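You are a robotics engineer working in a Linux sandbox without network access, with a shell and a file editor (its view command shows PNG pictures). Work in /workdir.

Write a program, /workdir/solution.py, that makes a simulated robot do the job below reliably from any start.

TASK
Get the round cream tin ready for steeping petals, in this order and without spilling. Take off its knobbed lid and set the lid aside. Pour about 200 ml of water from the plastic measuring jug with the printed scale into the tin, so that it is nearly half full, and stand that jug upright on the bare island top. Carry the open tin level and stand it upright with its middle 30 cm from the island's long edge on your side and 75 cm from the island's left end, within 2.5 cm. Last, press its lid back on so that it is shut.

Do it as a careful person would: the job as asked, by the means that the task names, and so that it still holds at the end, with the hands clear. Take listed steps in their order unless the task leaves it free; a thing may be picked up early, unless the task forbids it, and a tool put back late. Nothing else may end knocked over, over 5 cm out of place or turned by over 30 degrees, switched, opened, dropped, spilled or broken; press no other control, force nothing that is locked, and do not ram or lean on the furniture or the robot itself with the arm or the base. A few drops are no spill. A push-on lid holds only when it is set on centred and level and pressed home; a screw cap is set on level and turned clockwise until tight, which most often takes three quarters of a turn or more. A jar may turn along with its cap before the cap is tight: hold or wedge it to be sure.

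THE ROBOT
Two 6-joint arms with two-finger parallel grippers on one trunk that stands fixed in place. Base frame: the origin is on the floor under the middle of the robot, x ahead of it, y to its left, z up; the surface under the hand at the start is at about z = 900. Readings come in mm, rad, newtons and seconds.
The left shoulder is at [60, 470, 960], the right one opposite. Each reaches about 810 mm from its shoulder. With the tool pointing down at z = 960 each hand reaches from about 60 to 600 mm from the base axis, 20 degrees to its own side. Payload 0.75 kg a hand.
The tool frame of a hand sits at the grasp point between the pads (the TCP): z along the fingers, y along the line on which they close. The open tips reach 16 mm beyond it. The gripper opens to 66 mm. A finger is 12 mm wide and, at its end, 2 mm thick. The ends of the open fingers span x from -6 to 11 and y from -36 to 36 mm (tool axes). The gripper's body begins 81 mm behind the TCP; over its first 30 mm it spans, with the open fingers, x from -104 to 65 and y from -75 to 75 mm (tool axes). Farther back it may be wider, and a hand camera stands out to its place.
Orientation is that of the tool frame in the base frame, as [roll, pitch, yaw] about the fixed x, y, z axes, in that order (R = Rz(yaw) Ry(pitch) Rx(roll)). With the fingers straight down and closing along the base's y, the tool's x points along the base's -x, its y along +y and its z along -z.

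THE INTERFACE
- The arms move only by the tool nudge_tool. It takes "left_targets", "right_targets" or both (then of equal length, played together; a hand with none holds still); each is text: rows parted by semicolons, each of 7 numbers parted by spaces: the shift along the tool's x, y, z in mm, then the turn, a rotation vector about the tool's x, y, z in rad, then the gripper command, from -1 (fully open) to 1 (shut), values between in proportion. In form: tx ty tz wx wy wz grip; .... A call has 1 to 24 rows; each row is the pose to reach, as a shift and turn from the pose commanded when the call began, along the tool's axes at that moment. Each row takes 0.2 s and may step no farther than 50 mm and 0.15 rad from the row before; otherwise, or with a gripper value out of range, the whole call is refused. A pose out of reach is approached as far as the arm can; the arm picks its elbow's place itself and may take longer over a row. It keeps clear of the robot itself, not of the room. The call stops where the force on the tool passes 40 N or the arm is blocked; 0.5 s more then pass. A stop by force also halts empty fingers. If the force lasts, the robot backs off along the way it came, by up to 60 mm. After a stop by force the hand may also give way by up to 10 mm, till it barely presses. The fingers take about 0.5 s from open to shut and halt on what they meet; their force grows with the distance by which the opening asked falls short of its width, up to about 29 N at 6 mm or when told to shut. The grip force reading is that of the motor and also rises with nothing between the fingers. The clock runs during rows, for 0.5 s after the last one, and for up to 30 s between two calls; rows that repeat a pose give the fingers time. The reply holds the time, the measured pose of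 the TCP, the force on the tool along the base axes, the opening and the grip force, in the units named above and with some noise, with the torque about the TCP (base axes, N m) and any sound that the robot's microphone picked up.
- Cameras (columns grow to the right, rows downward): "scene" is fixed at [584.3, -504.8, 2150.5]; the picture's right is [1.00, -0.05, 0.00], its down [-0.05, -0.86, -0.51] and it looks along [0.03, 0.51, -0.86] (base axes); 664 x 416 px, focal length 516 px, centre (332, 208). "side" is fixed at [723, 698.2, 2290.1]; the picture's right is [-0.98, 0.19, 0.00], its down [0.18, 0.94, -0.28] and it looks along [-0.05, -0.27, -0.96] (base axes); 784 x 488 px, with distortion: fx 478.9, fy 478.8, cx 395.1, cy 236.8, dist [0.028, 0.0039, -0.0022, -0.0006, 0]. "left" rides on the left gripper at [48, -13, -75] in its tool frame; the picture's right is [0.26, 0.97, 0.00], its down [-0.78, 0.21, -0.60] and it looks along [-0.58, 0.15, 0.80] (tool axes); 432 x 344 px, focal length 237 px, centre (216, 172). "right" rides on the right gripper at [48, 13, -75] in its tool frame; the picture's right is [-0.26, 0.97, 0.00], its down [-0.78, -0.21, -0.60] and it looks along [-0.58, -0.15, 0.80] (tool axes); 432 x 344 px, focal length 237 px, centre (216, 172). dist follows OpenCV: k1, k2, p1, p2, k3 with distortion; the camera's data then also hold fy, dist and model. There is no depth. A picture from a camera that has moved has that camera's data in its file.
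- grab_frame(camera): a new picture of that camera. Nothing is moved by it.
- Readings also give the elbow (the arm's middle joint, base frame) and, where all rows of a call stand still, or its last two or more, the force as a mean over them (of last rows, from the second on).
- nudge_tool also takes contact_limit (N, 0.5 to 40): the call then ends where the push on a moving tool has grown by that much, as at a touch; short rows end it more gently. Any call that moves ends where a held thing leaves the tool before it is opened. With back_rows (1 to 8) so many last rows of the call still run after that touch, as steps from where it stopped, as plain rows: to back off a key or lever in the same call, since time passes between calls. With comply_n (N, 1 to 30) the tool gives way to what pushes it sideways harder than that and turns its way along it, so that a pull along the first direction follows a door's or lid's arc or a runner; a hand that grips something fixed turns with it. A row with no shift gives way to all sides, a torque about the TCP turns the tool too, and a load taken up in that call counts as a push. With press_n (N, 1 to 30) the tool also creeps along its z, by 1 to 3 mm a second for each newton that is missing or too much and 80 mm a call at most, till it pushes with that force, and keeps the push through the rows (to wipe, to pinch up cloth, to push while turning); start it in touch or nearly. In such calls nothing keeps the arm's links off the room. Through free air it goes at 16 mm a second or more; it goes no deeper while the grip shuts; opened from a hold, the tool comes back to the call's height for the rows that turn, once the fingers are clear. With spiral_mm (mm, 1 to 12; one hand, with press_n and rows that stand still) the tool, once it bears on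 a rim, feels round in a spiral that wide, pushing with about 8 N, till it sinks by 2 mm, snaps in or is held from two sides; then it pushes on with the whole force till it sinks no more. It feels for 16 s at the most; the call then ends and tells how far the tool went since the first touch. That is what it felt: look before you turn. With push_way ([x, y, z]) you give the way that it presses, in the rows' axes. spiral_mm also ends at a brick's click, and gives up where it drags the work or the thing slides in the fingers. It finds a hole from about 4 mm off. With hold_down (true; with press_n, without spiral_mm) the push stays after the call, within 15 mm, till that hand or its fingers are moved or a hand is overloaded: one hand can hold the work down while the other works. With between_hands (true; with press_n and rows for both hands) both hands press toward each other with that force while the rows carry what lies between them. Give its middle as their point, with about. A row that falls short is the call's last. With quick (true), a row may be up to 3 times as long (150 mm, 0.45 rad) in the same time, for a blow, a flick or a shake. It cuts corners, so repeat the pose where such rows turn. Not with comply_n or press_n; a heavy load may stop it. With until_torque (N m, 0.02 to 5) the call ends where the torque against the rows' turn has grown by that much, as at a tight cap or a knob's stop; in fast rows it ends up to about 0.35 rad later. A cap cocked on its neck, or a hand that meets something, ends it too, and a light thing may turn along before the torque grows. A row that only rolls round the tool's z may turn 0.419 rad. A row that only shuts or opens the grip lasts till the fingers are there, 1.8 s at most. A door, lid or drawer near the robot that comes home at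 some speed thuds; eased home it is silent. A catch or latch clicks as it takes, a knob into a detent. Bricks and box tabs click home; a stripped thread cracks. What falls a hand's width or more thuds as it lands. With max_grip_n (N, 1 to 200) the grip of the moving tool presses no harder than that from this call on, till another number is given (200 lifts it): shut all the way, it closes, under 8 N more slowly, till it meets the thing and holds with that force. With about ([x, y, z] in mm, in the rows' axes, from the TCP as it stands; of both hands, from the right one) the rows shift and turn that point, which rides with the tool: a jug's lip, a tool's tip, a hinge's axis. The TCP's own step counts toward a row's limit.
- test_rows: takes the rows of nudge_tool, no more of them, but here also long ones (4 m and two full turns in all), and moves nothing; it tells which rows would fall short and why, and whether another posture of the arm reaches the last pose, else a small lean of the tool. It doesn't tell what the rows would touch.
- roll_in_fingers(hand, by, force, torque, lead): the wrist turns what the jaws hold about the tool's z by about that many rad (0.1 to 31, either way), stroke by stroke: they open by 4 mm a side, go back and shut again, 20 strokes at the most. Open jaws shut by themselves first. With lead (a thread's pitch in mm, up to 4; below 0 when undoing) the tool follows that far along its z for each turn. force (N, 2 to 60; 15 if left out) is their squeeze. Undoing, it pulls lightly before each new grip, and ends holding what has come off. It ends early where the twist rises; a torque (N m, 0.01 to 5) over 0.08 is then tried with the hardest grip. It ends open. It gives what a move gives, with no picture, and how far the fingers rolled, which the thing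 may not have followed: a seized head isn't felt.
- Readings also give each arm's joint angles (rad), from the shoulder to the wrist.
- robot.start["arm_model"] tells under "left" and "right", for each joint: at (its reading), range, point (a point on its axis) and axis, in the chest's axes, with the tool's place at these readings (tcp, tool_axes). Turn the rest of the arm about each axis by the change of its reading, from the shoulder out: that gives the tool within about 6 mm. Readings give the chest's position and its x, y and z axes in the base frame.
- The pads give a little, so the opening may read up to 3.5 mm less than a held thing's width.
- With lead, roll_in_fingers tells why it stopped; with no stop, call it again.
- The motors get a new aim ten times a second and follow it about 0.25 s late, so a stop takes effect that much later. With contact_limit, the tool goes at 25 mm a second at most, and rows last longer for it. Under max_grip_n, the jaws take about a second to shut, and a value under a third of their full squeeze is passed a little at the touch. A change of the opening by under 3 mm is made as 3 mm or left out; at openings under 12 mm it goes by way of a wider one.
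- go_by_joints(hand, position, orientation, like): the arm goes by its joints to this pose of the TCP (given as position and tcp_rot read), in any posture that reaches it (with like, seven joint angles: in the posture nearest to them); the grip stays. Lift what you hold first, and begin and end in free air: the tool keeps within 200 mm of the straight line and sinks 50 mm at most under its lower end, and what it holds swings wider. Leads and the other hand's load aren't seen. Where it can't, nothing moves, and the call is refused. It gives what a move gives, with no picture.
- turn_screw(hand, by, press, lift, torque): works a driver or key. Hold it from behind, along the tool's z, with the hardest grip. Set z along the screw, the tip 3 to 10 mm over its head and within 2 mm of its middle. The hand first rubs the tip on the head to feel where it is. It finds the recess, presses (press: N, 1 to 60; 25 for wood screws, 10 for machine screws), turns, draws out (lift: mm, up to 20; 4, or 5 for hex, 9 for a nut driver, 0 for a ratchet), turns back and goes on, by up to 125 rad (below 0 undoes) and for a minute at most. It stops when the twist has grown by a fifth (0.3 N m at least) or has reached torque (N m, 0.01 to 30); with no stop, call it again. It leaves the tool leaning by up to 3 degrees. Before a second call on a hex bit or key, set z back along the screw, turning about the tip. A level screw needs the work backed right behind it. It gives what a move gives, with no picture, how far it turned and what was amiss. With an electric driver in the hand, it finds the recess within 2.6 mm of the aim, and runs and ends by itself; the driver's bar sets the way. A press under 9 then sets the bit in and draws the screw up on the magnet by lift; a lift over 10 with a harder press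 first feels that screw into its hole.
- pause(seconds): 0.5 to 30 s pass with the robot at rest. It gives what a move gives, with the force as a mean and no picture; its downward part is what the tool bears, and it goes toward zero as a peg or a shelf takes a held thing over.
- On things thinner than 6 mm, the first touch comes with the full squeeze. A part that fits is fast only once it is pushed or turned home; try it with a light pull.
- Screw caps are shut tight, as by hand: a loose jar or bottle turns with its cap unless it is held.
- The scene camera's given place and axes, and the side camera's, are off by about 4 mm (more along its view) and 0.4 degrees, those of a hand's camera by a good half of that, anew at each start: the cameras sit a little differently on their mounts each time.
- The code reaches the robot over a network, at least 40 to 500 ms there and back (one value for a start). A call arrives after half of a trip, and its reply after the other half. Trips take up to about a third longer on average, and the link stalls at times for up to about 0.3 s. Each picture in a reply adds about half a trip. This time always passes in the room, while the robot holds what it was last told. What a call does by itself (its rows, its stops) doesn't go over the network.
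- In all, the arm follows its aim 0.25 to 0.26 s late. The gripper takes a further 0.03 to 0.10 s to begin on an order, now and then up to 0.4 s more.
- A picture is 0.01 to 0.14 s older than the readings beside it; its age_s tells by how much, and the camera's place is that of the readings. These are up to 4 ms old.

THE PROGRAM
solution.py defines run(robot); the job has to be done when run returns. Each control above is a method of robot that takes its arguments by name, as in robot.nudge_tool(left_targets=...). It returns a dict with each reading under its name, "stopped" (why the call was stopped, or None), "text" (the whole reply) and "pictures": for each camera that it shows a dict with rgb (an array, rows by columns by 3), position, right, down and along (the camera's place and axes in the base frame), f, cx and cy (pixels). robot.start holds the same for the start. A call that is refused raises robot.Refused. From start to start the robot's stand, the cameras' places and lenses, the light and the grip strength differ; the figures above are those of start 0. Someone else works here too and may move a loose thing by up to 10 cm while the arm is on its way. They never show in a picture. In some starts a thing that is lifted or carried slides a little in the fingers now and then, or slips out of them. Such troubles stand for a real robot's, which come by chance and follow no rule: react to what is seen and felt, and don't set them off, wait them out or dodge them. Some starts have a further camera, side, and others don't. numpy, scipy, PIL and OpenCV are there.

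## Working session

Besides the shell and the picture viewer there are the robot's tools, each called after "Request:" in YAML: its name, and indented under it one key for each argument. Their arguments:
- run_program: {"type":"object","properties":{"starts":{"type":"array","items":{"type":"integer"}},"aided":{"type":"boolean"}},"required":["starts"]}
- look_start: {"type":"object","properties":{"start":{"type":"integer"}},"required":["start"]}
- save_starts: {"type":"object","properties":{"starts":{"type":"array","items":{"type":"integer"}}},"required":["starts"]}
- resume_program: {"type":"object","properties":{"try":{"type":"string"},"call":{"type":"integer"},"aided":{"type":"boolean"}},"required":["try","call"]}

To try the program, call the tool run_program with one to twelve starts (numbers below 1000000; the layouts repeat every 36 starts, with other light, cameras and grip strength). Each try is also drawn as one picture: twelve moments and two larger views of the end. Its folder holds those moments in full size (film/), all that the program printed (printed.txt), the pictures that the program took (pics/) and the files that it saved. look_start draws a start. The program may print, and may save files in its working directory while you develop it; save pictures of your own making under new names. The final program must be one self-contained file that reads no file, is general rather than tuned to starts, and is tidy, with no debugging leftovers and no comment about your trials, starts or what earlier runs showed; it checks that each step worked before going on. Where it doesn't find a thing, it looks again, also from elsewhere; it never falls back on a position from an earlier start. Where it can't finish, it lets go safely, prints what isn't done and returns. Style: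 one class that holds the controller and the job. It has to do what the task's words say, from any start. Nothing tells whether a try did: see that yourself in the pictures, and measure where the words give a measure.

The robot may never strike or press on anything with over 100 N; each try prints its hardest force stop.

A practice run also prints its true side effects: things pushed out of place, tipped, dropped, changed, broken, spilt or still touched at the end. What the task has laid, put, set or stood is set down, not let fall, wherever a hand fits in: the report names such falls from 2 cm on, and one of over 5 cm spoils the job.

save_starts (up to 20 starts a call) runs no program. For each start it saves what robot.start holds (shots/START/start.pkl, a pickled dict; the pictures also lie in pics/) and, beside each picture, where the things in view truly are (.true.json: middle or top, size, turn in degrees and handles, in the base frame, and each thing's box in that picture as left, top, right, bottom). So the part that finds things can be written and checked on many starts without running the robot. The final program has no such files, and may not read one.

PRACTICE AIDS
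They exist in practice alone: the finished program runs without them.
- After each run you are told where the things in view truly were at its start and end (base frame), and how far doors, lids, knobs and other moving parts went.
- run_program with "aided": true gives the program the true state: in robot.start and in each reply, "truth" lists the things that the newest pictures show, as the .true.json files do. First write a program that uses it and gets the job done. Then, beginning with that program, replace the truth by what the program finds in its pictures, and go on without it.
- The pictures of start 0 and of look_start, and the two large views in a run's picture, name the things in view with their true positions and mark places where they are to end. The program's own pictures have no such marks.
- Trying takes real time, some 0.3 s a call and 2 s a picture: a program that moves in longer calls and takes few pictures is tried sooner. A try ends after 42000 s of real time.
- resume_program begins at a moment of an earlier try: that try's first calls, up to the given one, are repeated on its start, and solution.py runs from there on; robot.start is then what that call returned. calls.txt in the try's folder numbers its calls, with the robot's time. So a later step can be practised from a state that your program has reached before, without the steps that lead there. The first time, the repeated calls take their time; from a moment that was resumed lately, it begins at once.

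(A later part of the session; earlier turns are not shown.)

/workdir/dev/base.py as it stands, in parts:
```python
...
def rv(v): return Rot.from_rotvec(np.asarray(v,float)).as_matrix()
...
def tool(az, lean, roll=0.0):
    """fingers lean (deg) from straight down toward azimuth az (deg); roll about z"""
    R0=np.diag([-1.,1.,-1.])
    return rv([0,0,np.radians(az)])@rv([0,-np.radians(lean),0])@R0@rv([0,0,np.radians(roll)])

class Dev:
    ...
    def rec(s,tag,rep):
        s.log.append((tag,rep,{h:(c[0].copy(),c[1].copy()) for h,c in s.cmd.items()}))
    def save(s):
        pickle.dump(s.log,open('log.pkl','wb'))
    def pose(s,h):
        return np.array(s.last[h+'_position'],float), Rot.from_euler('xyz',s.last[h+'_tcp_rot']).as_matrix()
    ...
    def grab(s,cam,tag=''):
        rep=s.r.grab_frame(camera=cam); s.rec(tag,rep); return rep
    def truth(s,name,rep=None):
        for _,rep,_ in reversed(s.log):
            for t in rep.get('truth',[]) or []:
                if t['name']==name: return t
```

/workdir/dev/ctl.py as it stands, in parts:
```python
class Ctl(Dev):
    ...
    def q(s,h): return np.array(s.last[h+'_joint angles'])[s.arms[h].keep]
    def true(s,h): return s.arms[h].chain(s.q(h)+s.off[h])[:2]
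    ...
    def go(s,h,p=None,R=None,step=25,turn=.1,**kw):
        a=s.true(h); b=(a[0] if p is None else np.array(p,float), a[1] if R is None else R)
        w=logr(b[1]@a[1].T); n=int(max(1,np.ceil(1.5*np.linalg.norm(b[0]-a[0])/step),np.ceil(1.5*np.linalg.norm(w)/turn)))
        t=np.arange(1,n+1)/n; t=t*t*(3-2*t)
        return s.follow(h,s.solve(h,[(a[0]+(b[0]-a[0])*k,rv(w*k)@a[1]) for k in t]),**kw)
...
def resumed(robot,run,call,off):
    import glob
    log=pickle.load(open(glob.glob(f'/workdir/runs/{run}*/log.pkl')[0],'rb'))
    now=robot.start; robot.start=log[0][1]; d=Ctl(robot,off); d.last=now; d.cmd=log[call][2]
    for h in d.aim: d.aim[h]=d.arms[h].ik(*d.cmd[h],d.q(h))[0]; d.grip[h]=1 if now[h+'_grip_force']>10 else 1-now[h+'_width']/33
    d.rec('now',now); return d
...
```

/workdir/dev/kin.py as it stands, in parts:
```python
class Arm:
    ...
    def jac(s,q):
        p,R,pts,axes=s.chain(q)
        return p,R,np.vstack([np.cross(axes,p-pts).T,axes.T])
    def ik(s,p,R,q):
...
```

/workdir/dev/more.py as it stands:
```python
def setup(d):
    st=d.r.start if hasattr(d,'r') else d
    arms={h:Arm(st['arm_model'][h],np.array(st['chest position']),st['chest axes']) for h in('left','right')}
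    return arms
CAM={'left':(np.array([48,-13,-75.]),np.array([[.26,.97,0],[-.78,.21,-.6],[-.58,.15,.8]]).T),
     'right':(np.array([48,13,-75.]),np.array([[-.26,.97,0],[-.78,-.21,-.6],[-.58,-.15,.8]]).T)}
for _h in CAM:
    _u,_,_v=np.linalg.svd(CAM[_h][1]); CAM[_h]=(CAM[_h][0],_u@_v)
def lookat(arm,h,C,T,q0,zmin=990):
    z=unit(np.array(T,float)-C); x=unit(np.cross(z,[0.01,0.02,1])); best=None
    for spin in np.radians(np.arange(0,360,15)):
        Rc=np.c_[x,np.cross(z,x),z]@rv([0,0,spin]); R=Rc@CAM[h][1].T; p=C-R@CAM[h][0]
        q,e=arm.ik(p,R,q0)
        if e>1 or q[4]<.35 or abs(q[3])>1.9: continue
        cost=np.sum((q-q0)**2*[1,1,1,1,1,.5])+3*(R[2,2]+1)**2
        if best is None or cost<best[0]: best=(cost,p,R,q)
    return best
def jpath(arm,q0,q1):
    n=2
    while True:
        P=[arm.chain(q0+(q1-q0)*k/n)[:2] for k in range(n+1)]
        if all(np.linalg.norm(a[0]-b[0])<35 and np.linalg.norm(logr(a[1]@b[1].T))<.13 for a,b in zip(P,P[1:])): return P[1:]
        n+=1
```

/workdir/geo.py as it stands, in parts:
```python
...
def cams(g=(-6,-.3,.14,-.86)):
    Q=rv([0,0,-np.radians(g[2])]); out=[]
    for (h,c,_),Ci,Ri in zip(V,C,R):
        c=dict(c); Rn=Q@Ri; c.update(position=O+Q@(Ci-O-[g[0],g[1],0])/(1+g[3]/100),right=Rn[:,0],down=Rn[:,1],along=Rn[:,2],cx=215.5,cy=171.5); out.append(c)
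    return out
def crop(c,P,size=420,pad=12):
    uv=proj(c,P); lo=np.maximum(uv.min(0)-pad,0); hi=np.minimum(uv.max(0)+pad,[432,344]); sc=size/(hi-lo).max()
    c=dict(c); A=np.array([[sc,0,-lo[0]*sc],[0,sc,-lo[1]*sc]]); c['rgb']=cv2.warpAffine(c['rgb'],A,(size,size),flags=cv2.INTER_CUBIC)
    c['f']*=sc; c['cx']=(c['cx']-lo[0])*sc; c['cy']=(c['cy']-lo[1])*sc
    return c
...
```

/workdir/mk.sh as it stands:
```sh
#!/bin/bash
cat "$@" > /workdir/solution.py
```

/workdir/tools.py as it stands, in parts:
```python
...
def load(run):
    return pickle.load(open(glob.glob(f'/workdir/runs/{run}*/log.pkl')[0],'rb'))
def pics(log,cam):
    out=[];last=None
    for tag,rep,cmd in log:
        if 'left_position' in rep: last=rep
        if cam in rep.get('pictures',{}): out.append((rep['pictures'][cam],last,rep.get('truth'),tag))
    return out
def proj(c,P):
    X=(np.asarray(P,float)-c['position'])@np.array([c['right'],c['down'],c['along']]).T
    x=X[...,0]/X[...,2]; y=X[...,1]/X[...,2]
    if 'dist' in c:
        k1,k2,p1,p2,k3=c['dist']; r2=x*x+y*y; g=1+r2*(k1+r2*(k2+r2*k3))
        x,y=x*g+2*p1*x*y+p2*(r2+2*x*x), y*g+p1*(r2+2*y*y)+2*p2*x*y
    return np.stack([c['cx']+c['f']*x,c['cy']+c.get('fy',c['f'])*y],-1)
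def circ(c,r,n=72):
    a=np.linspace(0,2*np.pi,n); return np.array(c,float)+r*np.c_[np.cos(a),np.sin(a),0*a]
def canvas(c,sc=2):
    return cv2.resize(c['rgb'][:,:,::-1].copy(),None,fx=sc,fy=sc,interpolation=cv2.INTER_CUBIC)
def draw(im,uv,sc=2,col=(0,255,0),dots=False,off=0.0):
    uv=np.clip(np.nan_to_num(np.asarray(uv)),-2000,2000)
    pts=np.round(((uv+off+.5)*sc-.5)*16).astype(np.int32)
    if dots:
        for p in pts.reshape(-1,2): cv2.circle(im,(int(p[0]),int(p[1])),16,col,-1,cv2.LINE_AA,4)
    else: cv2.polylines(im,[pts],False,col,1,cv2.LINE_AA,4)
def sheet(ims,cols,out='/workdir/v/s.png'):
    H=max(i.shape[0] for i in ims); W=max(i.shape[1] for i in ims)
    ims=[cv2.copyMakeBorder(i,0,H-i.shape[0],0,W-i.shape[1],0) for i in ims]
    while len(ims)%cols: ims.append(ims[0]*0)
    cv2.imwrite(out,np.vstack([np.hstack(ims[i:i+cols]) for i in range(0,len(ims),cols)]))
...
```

Request:
resume_program:
  try: "010_start0"
  call: 162
  aided: true

```text
start 0: the program ran to its end; ended at 206 s after 27 calls; force stops 0; side effects: none; picture: runs/011_start0/film.png
truly, at the start (base frame, mm): petal tin middle [410.0, 70.0, 940.0], turned -90.0 degrees; measuring jug middle [410.0, -165.0, 972.0], turned -90.0 degrees; island top top [710.0, 350.0, 900.0], turned -90.0 degrees; lid middle [410.0, 70.0, 988.0], turned -90.0 degrees; rose petal middle [336.0, -574.0, 903.0], turned -19.0 degrees; rose middle [420.0, -566.0, 926.0], turned -106.0 degrees; short rose middle [468.0, -473.0, 932.0], turned -130.0 degrees; stem offcut middle [356.0, -620.0, 902.0], turned 175.0 degrees; rose middle [442.0, -566.0, 925.0], turned -119.0 degrees; rose middle [476.0, -580.0, 942.0], turned -130.0 degrees; rose middle [446.0, -602.0, 920.0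], turned -133.0 degrees; rose middle [488.0, -620.0, 929.0], turned -131.0 degrees; rose leaf middle [444.0, -689.0, 902.0], turned -101.0 degrees; rose middle [505.0, -615.0, 928.0], turned -138.0 degrees; rose leaf middle [547.0, -622.0, 901.0], turned -46.0 degrees; rose leaf middle [569.0, -610.0, 901.0], turned -23.0 degrees
truly, at the end (base frame, mm): petal tin middle [553.0, 201.0, 940.0], turned -82.0 degrees; measuring jug middle [410.0, -162.0, 972.0], turned -90.0 degrees; island top top [710.0, 350.0, 900.0], turned -90.0 degrees; lid middle [553.0, 201.0, 988.0], turned -72.0 degrees; rose leaf middle [540.0, 337.0, 901.0], turned 76.0 degrees; rose leaf middle [572.0, 60.0, 901.0], turned -27.0 degrees; stem offcut middle [530.0, 13.0, 903.0], turned 59.0 degrees; petal bowl middle [630.0, 380.0, 934.0], turned -90.0 degrees; stem offcut middle [644.0, 18.0, 903.0], turned -38.0 degrees; rose petal middle [568.0, -84.0, 903.0], turned 19.0 degrees; serving spoon middle [760.0, 420.0, 911.0], turned -86.0 degrees; rose leaf middle [545.0, -183.0, 902.0], turned -61.0 degrees; glass vase middle [870.0, 240.0, 1010.0], turned -90.0 degrees; stem offcut middle [612.0, -222.0, 903.0], turned -124.0 degrees; rose middle [740.0, -54.0, 926.0], turned -174.0 degrees; gift card middle [580.0, 580.0, 900.0], turned -86.0 degrees
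1.9 1011.6] err=[-0.7 -1.1  1.6] rerr=[-0.1 -0.3 -0.5] lag=[ 0.3  0.6  0.6 -0.5 -0.3  0.6] F=[0.4, -0.7, 9.0] w=20.1 g=28.6  
    [('lid', [551.0, 202.0, 990.0], 3, -73.0), ('petal tin', [550.0, 203.0, 940.0], 0, -82.0)]
z1004 t=197.1 p=[ 551.3  201.6 1009.9] err=[ 0.6 -1.4  5.9] rerr=[-0.3 -0.7 -0.2] lag=[ 0.3  0.8  1.  -0.4 -0.4  0.5] F=[2.7, 0.5, 13.1] w=19.7 g=28.7  ['heard: snap']
    [('lid', [552.0, 202.0, 988.0], 1, -73.0), ('petal tin', [552.0, 202.0, 940.0], 0, -82.0)]
time_s: 197.1
left_position: [552.0, 198.9, 1011.5]
left_tcp_rot: [3.131, 0.464, 2.63]
left_force: [2.7, 0.5, 13.1]
left_wrist_torque: [0.03, 0.07, -0.01]
left_width: 19.7
left_grip_force: 28.7
left_joint angles: [0.506, 0.407, 0.0, 1.237, -0.009, 1.035, -0.002]
left_elbow: [212.1, 386.0, 1212.0]
right_position: [422.0, 45.9, 1097.0]
right_tcp_rot: [2.367, 0.194, -2.829]
right_force: [-3.2, -3.8, -0.5]
right_wrist_torque: [-0.13, -0.05, 0.04]
right_width: 66.0
right_grip_force: 0.1
right_joint angles: [0.78, 0.763, 0.0, 0.464, 0.609, 1.395, 0.442]
right_elbow: [238.1, -294.0, 1136.0]
left joints allow a turn about the tool's z of: [2.967, -2.967]
chest position: [-0.4, -0.1, 960.0]
chest axes: [[1.0, 0.0, 0.0003], [0.0, 1.0, 0.0], [-0.0003, 0.0, 1.0]]
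heard: snap
push t=198.4 left p=[ 552.   198.9 1011.5] err=[ 2.4  0.5 18. ] rerr=[-1.2 -1.5 -0.1] F=[9.4, -4.8, 20.1] T=[0.31, 0.48, -0.03] w=20.1 g=28.8 stop=None
    [('lid', [552.0, 202.0, 988.0], 1, -73.0), ('petal tin', [552.0, 202.0, 940.0], 0, -82.0)]
[]
push t=199.7 left p=[ 552.   198.8 1011.5] err=[ 2.4  0.4 22. ] rerr=[-1.4 -1.8 -0.1] F=[7.8, -3.3, 21.3] T=[0.32, 0.51, -0.01] w=19.7 g=28.9 stop=None
    [('lid', [552.0, 202.0, 988.0], 1, -73.0), ('petal tin', [552.0, 202.0, 940.0], 0, -82.0)]
[]
push t=200.9 left p=[ 552.   198.8 1011.4] err=[ 2.4  0.4 25.9] rerr=[-1.5 -2.1 -0.1] F=[6.6, -3.3, 22.6] T=[0.33, 0.51, -0.05] w=19.7 g=28.9 stop=None
    [('lid', [552.0, 202.0, 988.0], 1, -73.0), ('petal tin', [552.0, 202.0, 940.0], 0, -82.0)]
[]
push t=202.2 left p=[ 552.4  198.6 1011.4] err=[ 2.8  0.2 29.9] rerr=[-1.7 -2.5 -0.1] F=[6.4, -2.3, 25.8] T=[0.31, 0.51, 0.01] w=19.7 g=29.1 stop=None
    [('lid', [552.0, 202.0, 988.0], 1, -73.0), ('petal tin', [552.0, 202.0, 940.0], 0, -82.0)]
[]
open t=204.2 p=[ 552.1  201.8 1011. ] err=[0.5 0.3 1.3] rerr=[ 0.  -0.3 -0. ] lag=[ 0.3  2.2  1.5 -0.3 -0.5  0.5] F=[2.4, -0.6, 1.9] w=49.6 g=0.0  
    [('lid', [553.0, 201.0, 988.0], 0, -72.0), ('petal tin', [553.0, 201.0, 940.0], 0, -82.0)]
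```

```bash
cd /workdir && cat > dev/e1.py <<'EOF'
OFF={'left':[-0.61,0.13,-0.18,1.34,0.87,-2.03],'right':[-0.28,-0.96,1.35,1.06,-1.17,-1.88]}
def run(robot):
    d=resumed(robot,'010',57,OFF); L='left'; H='right'; d.verbose=False
    lag0=d.lag[L].copy()
    def st(tag):
        d.grab('scene'); a=d.truth('lid'); b=d.truth('petal tin')
        print(tag,'lid-tin',np.array(a['centre'])-b['centre'],'tilt',a['tilt'],b['tilt'],'tin',b['centre'],'F',d.last['left_force'],'w',d.last['left_width'],'z',round(d.true(L)[0][2],1),[l for l in d.last['text'].split('\n') if 'hear' in l or 'press' in l or 'spiral' in l or 'went' in l],d.last['stopped'])
    try:
        for off,tl in [((3,0),0),((0,-4.5),0),((-6,0),0),((0,0),6),((0,8),0)]:
            d.lag[L]=lag0.copy()
            R=rv([np.radians(tl),0,0])@tool(-30,25)
            p=d.true(L)[0].copy(); p[2]=1045; d.go(L,p,R,step=8); st('up')
            for z in (1034,1026):
                d.grab('scene'); p=d.true(L)[0].copy(); p[:2]+=np.array(d.truth('petal tin')['centre'][:2])+off-d.truth('lid')['centre'][:2]; p[2]=z; d.go(L,p,R,step=5)
            st(f'--- {off} {tl}')
            p[2]=1014; d.go(L,p,R,step=4); st('down')
            p0,R0=d.cmd[L]
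            rep=robot.nudge_tool(left_targets=';'.join(['0 0 0 0 0 0 1']*12),press_n=20,push_way=list(R0.T@[0,0,-1])); d.last=rep; d.rec('press',rep); st('press')
            print(rep['time_s'],rep.get('left_mean force'))
            rep=robot.nudge_tool(left_targets='0 0 0 0 0 0 1'); d.last=rep; st('after')
            d.aim[L]=d.q(L); d.cmd[L]=d.pose(L)
    finally: d.save()
EOF
./mk.sh dev/base.py dev/kin.py dev/more.py dev/ctl.py dev/e1.py
```

```text
(no output)
```

Request:
resume_program:
  try: "010_start0"
  call: 162
  aided: true

```text
start 0: the program ran to its end; ended at 248 s after 65 calls; force stops 0; side effects: none; picture: runs/012_start0/film.png
truly, at the start (base frame, mm): petal tin middle [410.0, 70.0, 940.0], turned -90.0 degrees; measuring jug middle [410.0, -165.0, 972.0], turned -90.0 degrees; island top top [710.0, 350.0, 900.0], turned -90.0 degrees; lid middle [410.0, 70.0, 988.0], turned -90.0 degrees; rose petal middle [336.0, -574.0, 903.0], turned -19.0 degrees; rose middle [420.0, -566.0, 926.0], turned -106.0 degrees; short rose middle [468.0, -473.0, 932.0], turned -130.0 degrees; stem offcut middle [356.0, -620.0, 902.0], turned 175.0 degrees; rose middle [442.0, -566.0, 925.0], turned -119.0 degrees; rose middle [476.0, -580.0, 942.0], turned -130.0 degrees; rose middle [446.0, -602.0, 920.0], turned -133.0 degrees; rose middle [488.0, -620.0, 929.0], turned -131.0 degrees; rose leaf middle [444.0, -689.0, 902.0], turned -101.0 degrees; rose middle [505.0, -615.0, 928.0], turned -138.0 degrees; rose leaf middle [547.0, -622.0, 901.0], turned -46.0 degrees; rose leaf middle [569.0, -610.0, 901.0], turned -23.0 degrees
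truly, at the end (base frame, mm): petal tin middle [514.0, 205.0, 940.0], turned -85.0 degrees; measuring jug middle [410.0, -162.0, 972.0], turned -90.0 degrees; island top top [710.0, 350.0, 900.0], turned -90.0 degrees; lid middle [514.0, 205.0, 988.0], turned -72.0 degrees; rose leaf middle [540.0, 337.0, 901.0], turned 76.0 degrees; rose leaf middle [572.0, 60.0, 901.0], turned -27.0 degrees; stem offcut middle [530.0, 13.0, 903.0], turned 59.0 degrees; petal bowl middle [630.0, 380.0, 934.0], turned -90.0 degrees; stem offcut middle [644.0, 18.0, 903.0], turned -38.0 degrees; rose petal middle [568.0, -84.0, 903.0], turned 19.0 degrees; serving spoon middle [760.0, 420.0, 911.0], turned -86.0 degrees; rose leaf middle [545.0, -183.0, 902.0], turned -61.0 degrees; glass vase middle [870.0, 240.0, 1010.0], turned -90.0 degrees; stem offcut middle [612.0, -222.0, 903.0], turned -124.0 degrees; gift card middle [580.0, 580.0, 900.0], turned -86.0 degrees; rose middle [740.0, -54.0, 926.0], turned -174.0 degrees
 z 1022.2 [] None
200.0 [13.73, -4.95, 20.39]
after lid-tin [ 5.  2. 60.] tilt 4 0 tin [551.0, 203.0, 940.0] F [9.8, -3.7, 26.2] w 19.7 z 1022.4 [] None
up lid-tin [ 1.  0. 52.] tilt 6 0 tin [549.0, 203.0, 940.0] F [-19.8, 10.5, -6.6] w 19.7 z 1014.8 [] None
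--- (0, -4.5) 0 lid-tin [ 0. -1. 49.] tilt 2 0 tin [549.0, 200.0, 940.0] F [20.1, -8.2, 8.2] w 19.7 z 1011.5 [] None
down lid-tin [ 0.  0. 48.] tilt 1 0 tin [549.0, 196.0, 940.0] F [18.0, -7.6, 9.7] w 19.7 z 1011.0 ['heard: snap'] None
press lid-tin [ 0.  0. 48.] tilt 0 0 tin [549.0, 196.0, 940.0] F [9.8, -2.6, 26.7] w 19.7 z 1010.0 [] None
211.0 [12.05, -4.01, 20.79]
after lid-tin [ 0.  0. 48.] tilt 0 0 tin [549.0, 196.0, 940.0] F [9.2, -1.9, 27.0] w 19.7 z 1010.2 [] None
up lid-tin [ 0. -1. 49.] tilt 0 0 tin [545.0, 196.0, 940.0] F [-17.7, 11.2, -6.5] w 19.7 z 1011.8 ['heard: pop'] None
--- (-6, 0) 0 lid-tin [-1.  0. 47.] tilt 0 0 tin [532.0, 195.0, 940.0] F [22.1, -10.8, 5.3] w 19.7 z 1009.9 ['heard: snap'] None
down lid-tin [ 0.  0. 48.] tilt 0 0 tin [531.0, 195.0, 940.0] F [19.1, -9.2, 7.4] w 19.7 z 1009.8 [] None
press lid-tin [ 0.  0. 48.] tilt 0 0 tin [531.0, 195.0, 940.0] F [11.4, -3.7, 27.1] w 19.7 z 1009.6 [] None
222.9 [13.76, -5.58, 20.18]
after lid-tin [ 0.  0. 48.] tilt 0 0 tin [531.0, 195.0, 940.0] F [10.5, -3.0, 25.9] w 19.7 z 1009.0 [] None
up lid-tin [ 0. -2. 48.] tilt 2 2 tin [525.0, 196.0, 941.0] F [-18.4, 12.5, -8.3] w 19.7 z 1012.2 [] None
--- (0, 0) 6 lid-tin [-1. -1. 48.] tilt 2 2 tin [524.0, 197.0, 941.0] F [19.4, -11.9, 9.4] w 19.7 z 1012.1 [] None
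down lid-tin [-2. -1. 48.] tilt 2 2 tin [525.0, 197.0, 941.0] F [16.7, -9.6, 11.2] w 19.7 z 1011.8 [] None
press lid-tin [ 0.  0. 48.] tilt 0 0 tin [525.0, 197.0, 940.0] F [10.2, -5.2, 28.3] w 19.7 z 1010.9 [] None
234.5 [12.56, -7.06, 21.2]
after lid-tin [ 0.  0. 48.] tilt 0 0 tin [525.0, 197.0, 940.0] F [9.0, -4.8, 27.2] w 19.7 z 1010.6 [] None
up lid-tin [ 1.  1. 52.] tilt 5 0 tin [519.0, 198.0, 940.0] F [-16.7, 11.3, -5.7] w 19.7 z 1015.4 ['heard: pop'] None
--- (0, 8) 0 lid-tin [ 0.  1. 50.] tilt 3 0 tin [514.0, 205.0, 940.0] F [16.8, -13.3, 4.5] w 19.7 z 1012.9 [] None
down lid-tin [ 0.  2. 49.] tilt 4 1 tin [514.0, 205.0, 941.0] F [15.8, -12.1, 9.6] w 19.7 z 1012.5 [] None
press lid-tin [ 0.  0. 48.] tilt 1 0 tin [514.0, 205.0, 940.0] F [9.8, -9.6, 27.3] w 19.7 z 1010.0 ['heard: snap'] None
246.6 [10.53, -10.65, 20.77]
after lid-tin [ 0.  0. 48.] tilt 1 0 tin [514.0, 205.0, 940.0] F [7.0, -9.2, 27.2] w 19.7 z 1010.0 [] None
```

```bash
cd /workdir && cat runs/012*/printed.txt
```

```text
up lid-tin [ 1.  1. 79.] tilt 1 0 tin [551.0, 203.0, 940.0] F [-1.4, -0.3, -9.0] w 20.1 z 1041.9 [] None
--- (3, 0) 0 lid-tin [ 4.  2. 62.] tilt 0 0 tin [551.0, 203.0, 940.0] F [23.1, -11.5, 5.8] w 20.1 z 1024.3 [] None
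down lid-tin [ 3.  2. 62.] tilt 0 0 tin [551.0, 203.0, 940.0] F [21.5, -9.3, 8.5] w 20.1 z 1023.9 [] None
press lid-tin [ 5.  2. 60.] tilt 4 0 tin [551.0, 203.0, 940.0] F [9.7, -3.0, 28.2] w 19.7 z 1022.2 [] None
200.0 [13.73, -4.95, 20.39]
after lid-tin [ 5.  2. 60.] tilt 4 0 tin [551.0, 203.0, 940.0] F [9.8, -3.7, 26.2] w 19.7 z 1022.4 [] None
up lid-tin [ 1.  0. 52.] tilt 6 0 tin [549.0, 203.0, 940.0] F [-19.8, 10.5, -6.6] w 19.7 z 1014.8 [] None
--- (0, -4.5) 0 lid-tin [ 0. -1. 49.] tilt 2 0 tin [549.0, 200.0, 940.0] F [20.1, -8.2, 8.2] w 19.7 z 1011.5 [] None
down lid-tin [ 0.  0. 48.] tilt 1 0 tin [549.0, 196.0, 940.0] F [18.0, -7.6, 9.7] w 19.7 z 1011.0 ['heard: snap'] None
press lid-tin [ 0.  0. 48.] tilt 0 0 tin [549.0, 196.0, 940.0] F [9.8, -2.6, 26.7] w 19.7 z 1010.0 [] None
211.0 [12.05, -4.01, 20.79]
after lid-tin [ 0.  0. 48.] tilt 0 0 tin [549.0, 196.0, 940.0] F [9.2, -1.9, 27.0] w 19.7 z 1010.2 [] None
up lid-tin [ 0. -1. 49.] tilt 0 0 tin [545.0, 196.0, 940.0] F [-17.7, 11.2, -6.5] w 19.7 z 1011.8 ['heard: pop'] None
--- (-6, 0) 0 lid-tin [-1.  0. 47.] tilt 0 0 tin [532.0, 195.0, 940.0] F [22.1, -10.8, 5.3] w 19.7 z 1009.9 ['heard: snap'] None
down lid-tin [ 0.  0. 48.] tilt 0 0 tin [531.0, 195.0, 940.0] F [19.1, -9.2, 7.4] w 19.7 z 1009.8 [] None
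press lid-tin [ 0.  0. 48.] tilt 0 0 tin [531.0, 195.0, 940.0] F [11.4, -3.7, 27.1] w 19.7 z 1009.6 [] None
222.9 [13.76, -5.58, 20.18]
after lid-tin [ 0.  0. 48.] tilt 0 0 tin [531.0, 195.0, 940.0] F [10.5, -3.0, 25.9] w 19.7 z 1009.0 [] None
up lid-tin [ 0. -2. 48.] tilt 2 2 tin [525.0, 196.0, 941.0] F [-18.4, 12.5, -8.3] w 19.7 z 1012.2 [] None
--- (0, 0) 6 lid-tin [-1. -1. 48.] tilt 2 2 tin [524.0, 197.0, 941.0] F [19.4, -11.9, 9.4] w 19.7 z 1012.1 [] None
down lid-tin [-2. -1. 48.] tilt 2 2 tin [525.0, 197.0, 941.0] F [16.7, -9.6, 11.2] w 19.7 z 1011.8 [] None
press lid-tin [ 0.  0. 48.] tilt 0 0 tin [525.0, 197.0, 940.0] F [10.2, -5.2, 28.3] w 19.7 z 1010.9 [] None
234.5 [12.56, -7.06, 21.2]
after lid-tin [ 0.  0. 48.] tilt 0 0 tin [525.0, 197.0, 940.0] F [9.0, -4.8, 27.2] w 19.7 z 1010.6 [] None
up lid-tin [ 1.  1. 52.] tilt 5 0 tin [519.0, 198.0, 940.0] F [-16.7, 11.3, -5.7] w 19.7 z 1015.4 ['heard: pop'] None
--- (0, 8) 0 lid-tin [ 0.  1. 50.] tilt 3 0 tin [514.0, 205.0, 940.0] F [16.8, -13.3, 4.5] w 19.7 z 1012.9 [] None
down lid-tin [ 0.  2. 49.] tilt 4 1 tin [514.0, 205.0, 941.0] F [15.8, -12.1, 9.6] w 19.7 z 1012.5 [] None
press lid-tin [ 0.  0. 48.] tilt 1 0 tin [514.0, 205.0, 940.0] F [9.8, -9.6, 27.3] w 19.7 z 1010.0 ['heard: snap'] None
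246.6 [10.53, -10.65, 20.77]
after lid-tin [ 0.  0. 48.] tilt 1 0 tin [514.0, 205.0, 940.0] F [7.0, -9.2, 27.2] w 19.7 z 1010.0 [] None
```

```bash
cd /workdir && cat > stiff.py <<'EOF'
from tools import *
exec(open('dev/more.py').read())
np.set_printoptions(precision=2,suppress=True,linewidth=170)
for h in('left','right'):
    X=[];Y=[];Qs=[]
    for run in('006','008','009','010','011'):
        log=load(run); arms=setup(log[0][1]); a=arms[h]
        for tag,rep,cmd in log[2:]:
            if h+'_position' not in rep or rep['stopped']: continue
            q=np.array(rep[h+'_joint angles'])[a.keep]; qc,e=a.ik(*cmd[h],q)
            if e>1: continue
            p,R,J=a.jac(q); J=J.copy(); J[:3]/=1000
            F=np.array(rep.get(h+'_mean force',rep[h+'_force'])); T=np.array(rep[h+'_wrist_torque'])
            X.append(qc-q); Y.append(-J.T@np.r_[F,T]); Qs.append(q)
    X=np.array(X);Y=np.array(Y); print(h,len(X))
    for j in range(6):
        A=np.c_[X[:,j],np.ones(len(X))]; w=np.ones(len(X))
        for _ in range(10):
            c=np.linalg.lstsq(A*w[:,None],Y[:,j]*w,rcond=None)[0]; r=Y[:,j]-A@c; w=1/np.sqrt(1+(r/(2*np.median(abs(r))))**2)
        print(j,'kp',c[0].round(2),'bias Nm',c[1].round(3),'res deg (med abs)',np.degrees(np.median(abs(r))/c[0]).round(3),'lag range',np.degrees(np.percentile(X[:,j],[5,25,50,75,95])))
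EOF
python3 stiff.py
```

```text
left 148
0 kp 5.17 bias Nm -0.087 res deg (med abs) 2.869 lag range [-0.16  0.    0.26  0.27  0.46]
1 kp 89.14 bias Nm -0.119 res deg (med abs) 0.422 lag range [-1.88 -0.02  0.1   0.61  1.22]
2 kp 388.5 bias Nm 0.623 res deg (med abs) 0.129 lag range [-0.76 -0.22 -0.2   0.21  1.08]
3 kp 1.74 bias Nm 0.045 res deg (med abs) 2.647 lag range [-0.95 -0.29 -0.08  0.05  0.22]
4 kp -17.56 bias Nm -0.21 res deg (med abs) -1.713 lag range [-0.55 -0.04 -0.01  0.11  0.42]
5 kp 0.57 bias Nm 0.017 res deg (med abs) 2.347 lag range [-0.27 -0.05  0.26  0.32  0.85]
right 148
0 kp 92.33 bias Nm 0.606 res deg (med abs) 0.537 lag range [-0.54 -0.33 -0.13 -0.06  0.08]
1 kp 60.27 bias Nm 0.173 res deg (med abs) 0.633 lag range [-1.93 -1.05 -0.48 -0.    0.36]
2 kp 270.92 bias Nm -0.74 res deg (med abs) 0.203 lag range [-0.97 -0.45  0.    0.21  0.67]
3 kp 41.27 bias Nm -0.632 res deg (med abs) 0.64 lag range [-0.38 -0.    0.52  0.78  1.19]
4 kp -2.83 bias Nm -0.662 res deg (med abs) -32.847 lag range [-0.58 -0.29 -0.08  0.04  0.35]
5 kp 3.61 bias Nm -0.007 res deg (med abs) 0.593 lag range [-0.6  -0.45 -0.17  0.    0.67]
```

```bash
cd /workdir && cat > stiff2.py <<'EOF'
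from tools import *
exec(open('dev/more.py').read())
np.set_printoptions(precision=2,suppress=True,linewidth=190)
h='left'
for run in('011','010'):
    log=load(run); arms=setup(log[0][1]); a=arms[h]; qp=None
    for tag,rep,cmd in log[1:]:
        if h+'_position' not in rep: continue
        q=np.array(rep[h+'_joint angles'])[a.keep]; qc,e=a.ik(*cmd[h],q)
        p,R,J=a.jac(q); J=J.copy(); J[:3]/=1000
        F=np.array(rep.get(h+'_mean force',rep[h+'_force'])); T=np.array(rep[h+'_wrist_torque'])
        if qp is not None and abs(qc-qcp).max()>1e-4: print(f'{tag:6s}','dq',np.degrees(q-qp).round(1),'lag',np.degrees(qc-q),'tau',-J.T@np.r_[F,T])
        qp=q; qcp=qc
EOF
python3 stiff2.py
```

```text
z1022  dq [ 0.1 -0.4  1.8  0.6 -2.3  0.2] lag [ 0.31 -2.09  1.19  0.   -0.83  0.18] tau [0.42 2.34 7.1  0.36 4.58 0.09]
z1016  dq [ 0.  -0.7  2.   0.  -1.8 -0.7] lag [ 0.31 -1.44  0.64 -0.49 -0.39  0.26] tau [ 0.08  1.84  6.11 -0.03  3.96 -0.03]
z1010  dq [ 0.   0.3  1.  -0.1 -1.1  0. ] lag [ 0.31  0.59  0.56 -0.49 -0.29  0.57] tau [-0.21  4.59  3.21 -0.12  0.5  -0.05]
z1004  dq [ 0.   0.   0.5 -0.1 -0.9  0.3] lag [ 0.31  0.76  1.02 -0.42 -0.36  0.52] tau [0.97 7.18 5.44 0.31 1.47 0.01]
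push   dq [ 0.  -0.3  0.5  0.  -0.7  0.1] lag [ 0.31  1.2   1.13 -0.43 -0.39  0.42] tau [ 0.11 10.11  9.54  0.12  3.28  0.05]
push   dq [ 0.  -0.2  0.6  0.  -0.7  0. ] lag [ 0.31  1.48  1.1  -0.44 -0.41  0.43] tau [ 0.3  11.15  9.75  0.17  3.01  0.03]
push   dq [ 0.  -0.2  0.4  0.  -0.5  0. ] lag [ 0.31  1.82  1.29 -0.44 -0.6   0.45] tau [ 0.37 12.25 10.28  0.22  3.01  0.07]
push   dq [ 0.  -0.2  0.4  0.  -0.7  0. ] lag [ 0.31  2.12  1.46 -0.45 -0.61  0.46] tau [ 0.32 13.4  10.87  0.16  3.05  0.01]
       dq [  0.   -0.8 -10.    0.   11.5   0.7] lag [ 0.31  3.85 -8.94 -0.28  7.47  0.02] tau [-0.37 -4.1  -4.98 -0.11 -2.26  0.02]
       dq [  2.1   9.3 -12.5 -24.6  -6.8 -24.7] lag [ 0.42  0.38 -0.39 -0.48 -0.39  0.1 ] tau [ 0.61 -1.89 -6.27  0.11 -4.33 -0.04]
       dq [ 0.   0.2  5.4  0.  -6.  -0.3] lag [ 0.61  0.77  0.28 -0.55 -0.22  0.7 ] tau [0.42 3.23 3.03 0.21 0.73 0.03]
in     dq [ 0.6  1.8  5.1 -0.7 -6.8  0.8] lag [ 0.08  0.59  0.28  0.12 -0.   -0.05] tau [ 0.44  2.84  2.31  0.06  0.38 -0.06]
grip   dq [ 0.   0.   0.1  0.5 -0.1  0. ] lag [ 0.08  0.58  0.17 -0.39  0.11 -0.05] tau [-0.06  3.4   2.98  0.1   0.53  0.04]
lift   dq [-0.3 -0.6 -4.5 -0.4  6.8 -0.7] lag [-0.1  -2.52 -0.76  0.01 -0.    0.39] tau [-0.23 -7.44 -5.04  0.02 -0.69  0.05]
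carry  dq [-21.    7.4 -12.    5.2   4.8 -10.1] lag [ 0.02 -0.3  -0.49 -0.27 -0.38  0.53] tau [-0.83 -2.62 -4.39 -0.04 -2.73  0.02]
down   dq [ 0.1  0.5  4.8  0.1 -6.6 -0.2] lag [ 0.26 -0.27  1.13 -0.38 -0.66  0.16] tau [ 1.3   6.51  7.02  0.05  2.59 -0.01]
       dq [  0.1  -1.5 -13.7  -0.6  14.8   1.1] lag [ 0.15 -2.06 -0.11 -0.59 -0.3   0.44] tau [-0.45 -4.18 -3.17 -0.12 -0.71 -0.02]
       dq [  1.3 -45.2  51.6  -4.7  -7.3  10.6] lag [ 0.72 -1.03  0.28 -0.79  0.46  1.17] tau [ 0.01  0.33  5.08 -0.04  3.52 -0.03]
       dq [  0.6   3.6  14.4  -0.2 -17.5   0.9] lag [ 0.42  0.66  0.29 -0.84 -0.13  0.67] tau [-0.3   2.11  2.25 -0.01  0.15  0.05]
       dq [ 0.   3.8  5.2 -0.1 -8.8  0.1] lag [ 0.42  0.65  0.18 -0.91  0.22  0.62] tau [ 0.42  3.14  3.44  0.14  0.56 -0.01]
       dq [ 0.   0.  -0.1  0.   0.2 -0.1] lag [ 0.42  0.82 -0.47 -1.08  0.43  0.68] tau [-0.15  0.44 -3.48 -0.03 -1.83  0.01]
       dq [ 0.1  0.3 -0.3 -0.3  0.5 -0.1] lag [ 0.3   0.72 -0.21 -0.86  0.07  0.79] tau [-0.05 -0.02 -3.92 -0.16 -1.94 -0.09]
       dq [ 0.   0.   0.   0.  -0.1  0. ] lag [-0.18  0.72  0.47 -0.86 -0.11  0.9 ] tau [-1.24  3.94  5.56 -0.18  1.51  0.13]
       dq [ -0.6  -6.9 -17.4  -0.3  24.4  -0.6] lag [ 0.62 -0.9  -0.79 -0.69  0.53  0.72] tau [ 0.36 -3.14 -3.15  0.04 -0.18 -0.05]
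over   dq [  4.5  43.7 -52.8   1.6   9.7  -1.4] lag [ 0.42  0.5  -0.75 -0.29  0.58  0.14] tau [ 0.1  -3.19 -7.5   0.05 -4.98  0.  ]
near   dq [ 0.   0.1  5.1 -0.6 -4.5 -0.5] lag [ 0.42 -2.04  0.71 -0.56 -0.39  0.36] tau [0.55 0.81 5.24 0.16 3.83 0.02]
```

```bash
cd /workdir && python3 -c "
from tools import *
L=load('006'); ims=[]
for cam in('left','right'):
    P=pics(L,cam); print(cam,len(P))
l=pics(L,'left'); r=pics(L,'right')
ims=[canvas(l[i][0],1) for i in(0,4,9,14)]+[canvas(r[i][0],1) for i in(0,5,10,15)]
L=load('009'); l=pics(L,'left'); r=pics(L,'right'); print(len(l),len(r))
ims+=[canvas(r[i][0],1) for i in(1,len(r)-1)]+[canvas(l[i][0],1) for i in(len(l)//2,len(l)-2)]
sheet(ims,4)
"
```

```text
left 17
right 25
33 21
```

View /workdir/v/s.png

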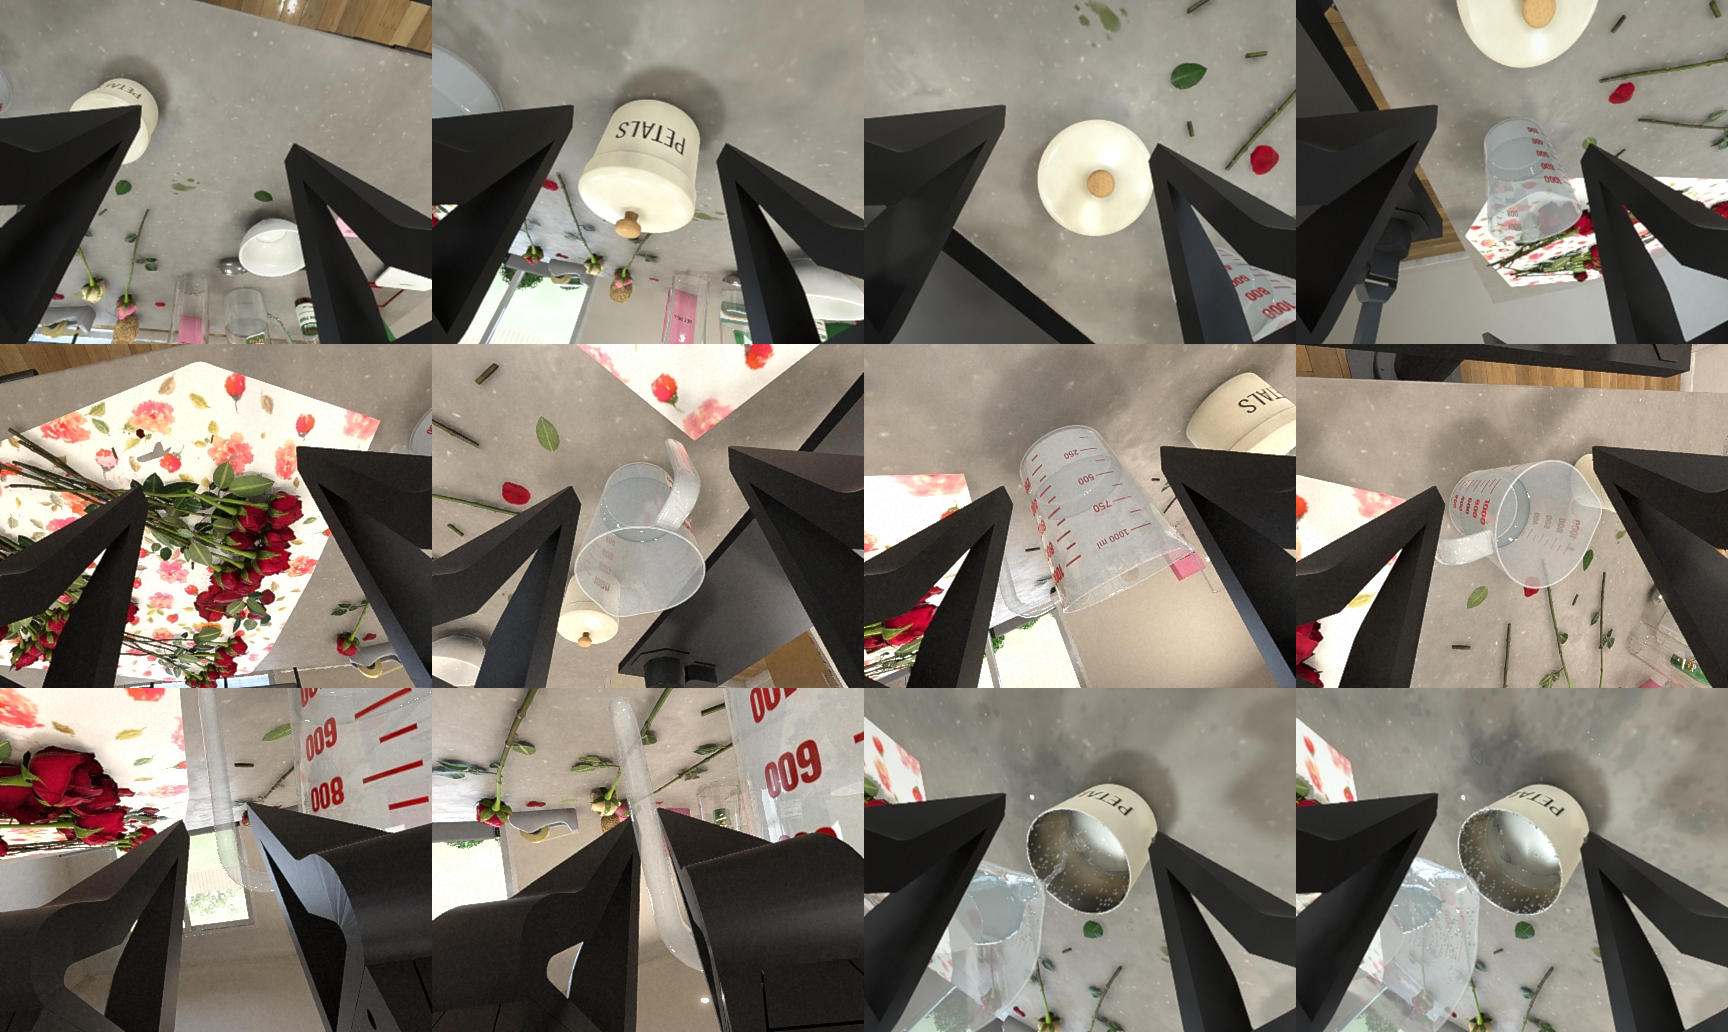

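```bash
cd /workdir && cat geo1.py && python3 -c "
from geo import *
g=np.load('v/g1.npy'); print(g)
CS=cams(g[:4])
for i,(c,(h,_,_)) in enumerate(zip(CS,V)):
    out=[]
    for nm,P in(('tin',[410,70,960]),('jug',[410,-151,972])):
        D=c['position']-P; uv=proj(c,P); out.append(f'{nm} az{np.degrees(np.arctan2(D[1],D[0])):5.0f} el{np.degrees(np.arcsin(D[2]/np.linalg.norm(D))):3.0f} d{np.linalg.norm(D):4.0f} uv{uv.round()}' if 0<uv[0]<432 and 0<uv[1]<344 else '-')
    print(i,h,*out)
"
```

```text
from geo import *
from scipy.optimize import least_squares
J=[410,-165]; TN=[410,70]
def curves(c,s):
    J=[410,s[11]]; s=s.copy(); s[6]=48
    out=[]; D=c['position']
    out.append((*ring(J,s[0],s[1],np.radians(np.linspace(150,390,50))),'ridge'))
    P,T,ok=sides(c,J,s[2],10,s[3],130)
    out.append((P,T,'step' if ok else None))
    a=np.arctan2(D[1]-J[1],D[0]-J[0]); out.append((*ring(J,s[4],.7,a+np.linspace(-1.2,1.2,15)),'step' if ok else None))
    a=np.arctan2(D[1]-TN[1],D[0]-TN[0]); near=np.linalg.norm(D[:2]-TN); v='step' if 100<near<260 else None
    out.append((*ring(TN,s[5],.7,a+np.linspace(-1,1,15)),v))
    P,T,ok=sides(c,TN,s[6],5,s[6],50,8); out.append((P,T,v))
    out.append((*ring(TN,s[7],s[8],a+np.linspace(-1,1,15)),v and 'dark'))
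    out.append((*ring(TN,s[9],s[10],a+np.pi+np.linspace(-1.4,1.4,20)),v))
    return out
x=np.r_[1.3,0,.38,0, 58,144,50,58,50,47,48,51,68,48,84,-152]
for L in(6,4,3,2.5,2.5):
    cs=cams(x[:4]); obs=[]
    for i,c in enumerate(cs):
        if cnt[i]<100: continue
        for k,(P,T,kind) in enumerate(curves(c,x[4:])):
            if kind is None or ((P-c['position'])@c['along']).min()<40: continue
            m,n,ok=measure(c,P,T,kind,L,FM[V[i][0]]); obs.append((i,k,m,n,ok))
    def res(x):
        cs=cams(x[:4]); cv={i:curves(cs[i],x[4:]) for i in {o[0] for o in obs}}
        return np.concatenate([((proj(cs[i],cv[i][k][0])-m)*n).sum(1)[ok] for i,k,m,n,ok in obs])
    r=least_squares(res,x,loss='cauchy',f_scale=L/4,max_nfev=12); x=r.x; np.set_printoptions(precision=2); print(x,np.median(np.abs(r.fun)))
np.save('v/g1.npy',x)
[ 1.5e+00 -1.7e+00  5.5e-01 -4.4e-02  5.8e+01  1.4e+02  4.9e+01  6.0e+01  4.8e+01  4.7e+01 -1.1e+12  5.1e+01  6.9e+01  4.8e+01  8.5e+01 -1.5e+02]
0 right - -
1 right tin az  -95 el 29 d 491 uv[269. 235.] jug az -101 el 48 d 310 uv[212. 177.]
2 right tin az  -86 el 23 d 476 uv[225. 244.] jug az  -82 el 39 d 279 uv[207. 177.]
3 right tin az  -76 el 21 d 469 uv[161. 240.] jug az  -63 el 34 d 277 uv[202. 176.]
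4 right tin az  -69 el 26 d 441 uv[102. 210.] jug az  -47 el 41 d 275 uv[205. 174.]
5 right tin az  -81 el 31 d 447 uv[161. 277.] jug az  -70 el 52 d 274 uv[206. 184.]
6 right tin az  -90 el 17 d 480 uv[239. 219.] jug az  -90 el 28 d 270 uv[215. 179.]
7 right tin az -100 el 14 d 469 uv[270. 186.] jug az -110 el 23 d 262 uv[218. 173.]
8 right tin az -110 el 15 d 439 uv[308. 160.] jug az -129 el 24 d 250 uv[221. 169.]
9 right tin az -119 el 16 d 396 uv[338.  92.] jug az -148 el 24 d 236 uv[224. 165.]
10 right tin az -128 el 18 d 358 uv[398.  90.] jug az -168 el 24 d 237 uv[229. 171.]
11 right - jug az  174 el 30 d 234 uv[228. 169.]
12 right - jug az  154 el 40 d 248 uv[225. 162.]
13 right tin az -126 el 36 d 347 uv[364.  33.] jug az -178 el 49 d 255 uv[221. 171.]
14 right tin az -116 el 31 d 404 uv[351. 121.] jug az -149 el 48 d 263 uv[220. 173.]
15 right tin az -102 el 35 d 434 uv[324. 131.] jug az -120 el 58 d 278 uv[215. 170.]
16 right tin az  -91 el 43 d 419 uv[307.  69.] jug az  -92 el 73 d 287 uv[214. 168.]
17 right tin az -102 el 50 d 376 uv[353.  63.] jug az -165 el 79 d 282 uv[218. 170.]
18 right tin az  -68 el 43 d 408 uv[160.  17.] jug az  -26 el 65 d 294 uv[208. 162.]
19 right tin az  -81 el 40 d 420 uv[242.  31.] jug az  -62 el 67 d 279 uv[209. 161.]
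20 right tin az -130 el 54 d 318 uv[225. 172.] jug az  147 el 60 d 284 uv[ 45. 284.]
21 right tin az -140 el 43 d 272 uv[225. 181.] -
22 right tin az -161 el 43 d 262 uv[220. 175.] jug az  139 el 35 d 292 uv[  5. 301.]
23 right tin az -142 el 60 d 298 uv[218. 168.] -
24 right tin az -108 el 36 d 482 uv[312. 141.] jug az -129 el 54 d 332 uv[213. 169.]
25 left tin az  147 el 58 d 357 uv[114. 125.] -
26 left tin az  150 el 48 d 265 uv[219. 190.] jug az  116 el 28 d 392 uv[ 78. 253.]
27 left tin az  130 el 37 d 219 uv[222. 194.] jug az  108 el 18 d 391 uv[121. 270.]
28 left tin az  159 el 26 d 212 uv[212. 197.] jug az  122 el 13 d 349 uv[ 29. 235.]
29 left tin az  178 el 33 d 215 uv[208. 182.] -
30 left tin az  139 el 63 d 227 uv[214. 177.] jug az  105 el 32 d 355 uv[75. 64.]
31 left tin az  101 el 58 d 229 uv[217. 175.] jug az   94 el 28 d 387 uv[ 95. 112.]
32 left tin az   81 el 38 d 232 uv[220. 175.] jug az   86 el 18 d 424 uv[144. 219.]
33 left tin az   59 el 44 d 221 uv[225. 192.] jug az   77 el 21 d 392 uv[304. 296.]
34 left tin az   89 el 80 d 222 uv[229. 175.] jug az   90 el 38 d 333 uv[385. 328.]
35 left tin az  120 el 48 d 285 uv[231. 184.] jug az  104 el 27 d 445 uv[217. 295.]
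36 left tin az  156 el 68 d 281 uv[171.   6.] jug az  110 el 41 d 375 uv[220. 171.]
37 left - jug az  121 el 36 d 327 uv[219. 169.]
38 left - jug az  130 el 36 d 325 uv[222. 172.]
39 left - jug az   99 el 35 d 341 uv[224. 178.]
40 left tin az   69 el 67 d 246 uv[132.  59.] jug az   84 el 34 d 380 uv[226. 178.]
41 left tin az  139 el 58 d 309 uv[261.  47.] jug az  110 el 36 d 431 uv[224. 174.]
```

```bash
cd /workdir && cat > m1.py <<'EOF'
from geo import *
g=np.load('v/g1.npy'); CS=cams(g[:4])
def lathe(prof,n=48):
    a=np.linspace(0,2*np.pi,n,endpoint=False)
    return np.vstack([np.c_[r*np.cos(a),r*np.sin(a),z+0*a] for r,z in prof])
def hull(c,P):
    uv=proj(c,P); h=cv2.convexHull(uv.astype(np.float32))[:,0]; return np.vstack([h,h[:1]])
TIN=[(46.5,0),(48,1.5),(48,80)]
LID=[(50.7,0),(50.7,14),(48.5,17.5),(38,21),(20,23.5),(6,24.2)]
KNOB=[(8,30),(11,34),(11.3,38),(9.5,42),(5,44)]
ims=[]
for i in(28,29,27,32,33,21,26,34):
    c=crop(CS[i],np.vstack([circ([410,70,900],52),circ([410,70,1000],52)]),440,4); im=canvas(c,1)
    for P,z in((TIN,900),(LID,966),(KNOB,966)):
        h=hull(c,lathe(P)+[410,70,z]); draw(im,h,1,(255,0,255),dots=True)
    ims.append(im)
sheet(ims,4)
EOF
python3 m1.py
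```

```text
(no output)
```

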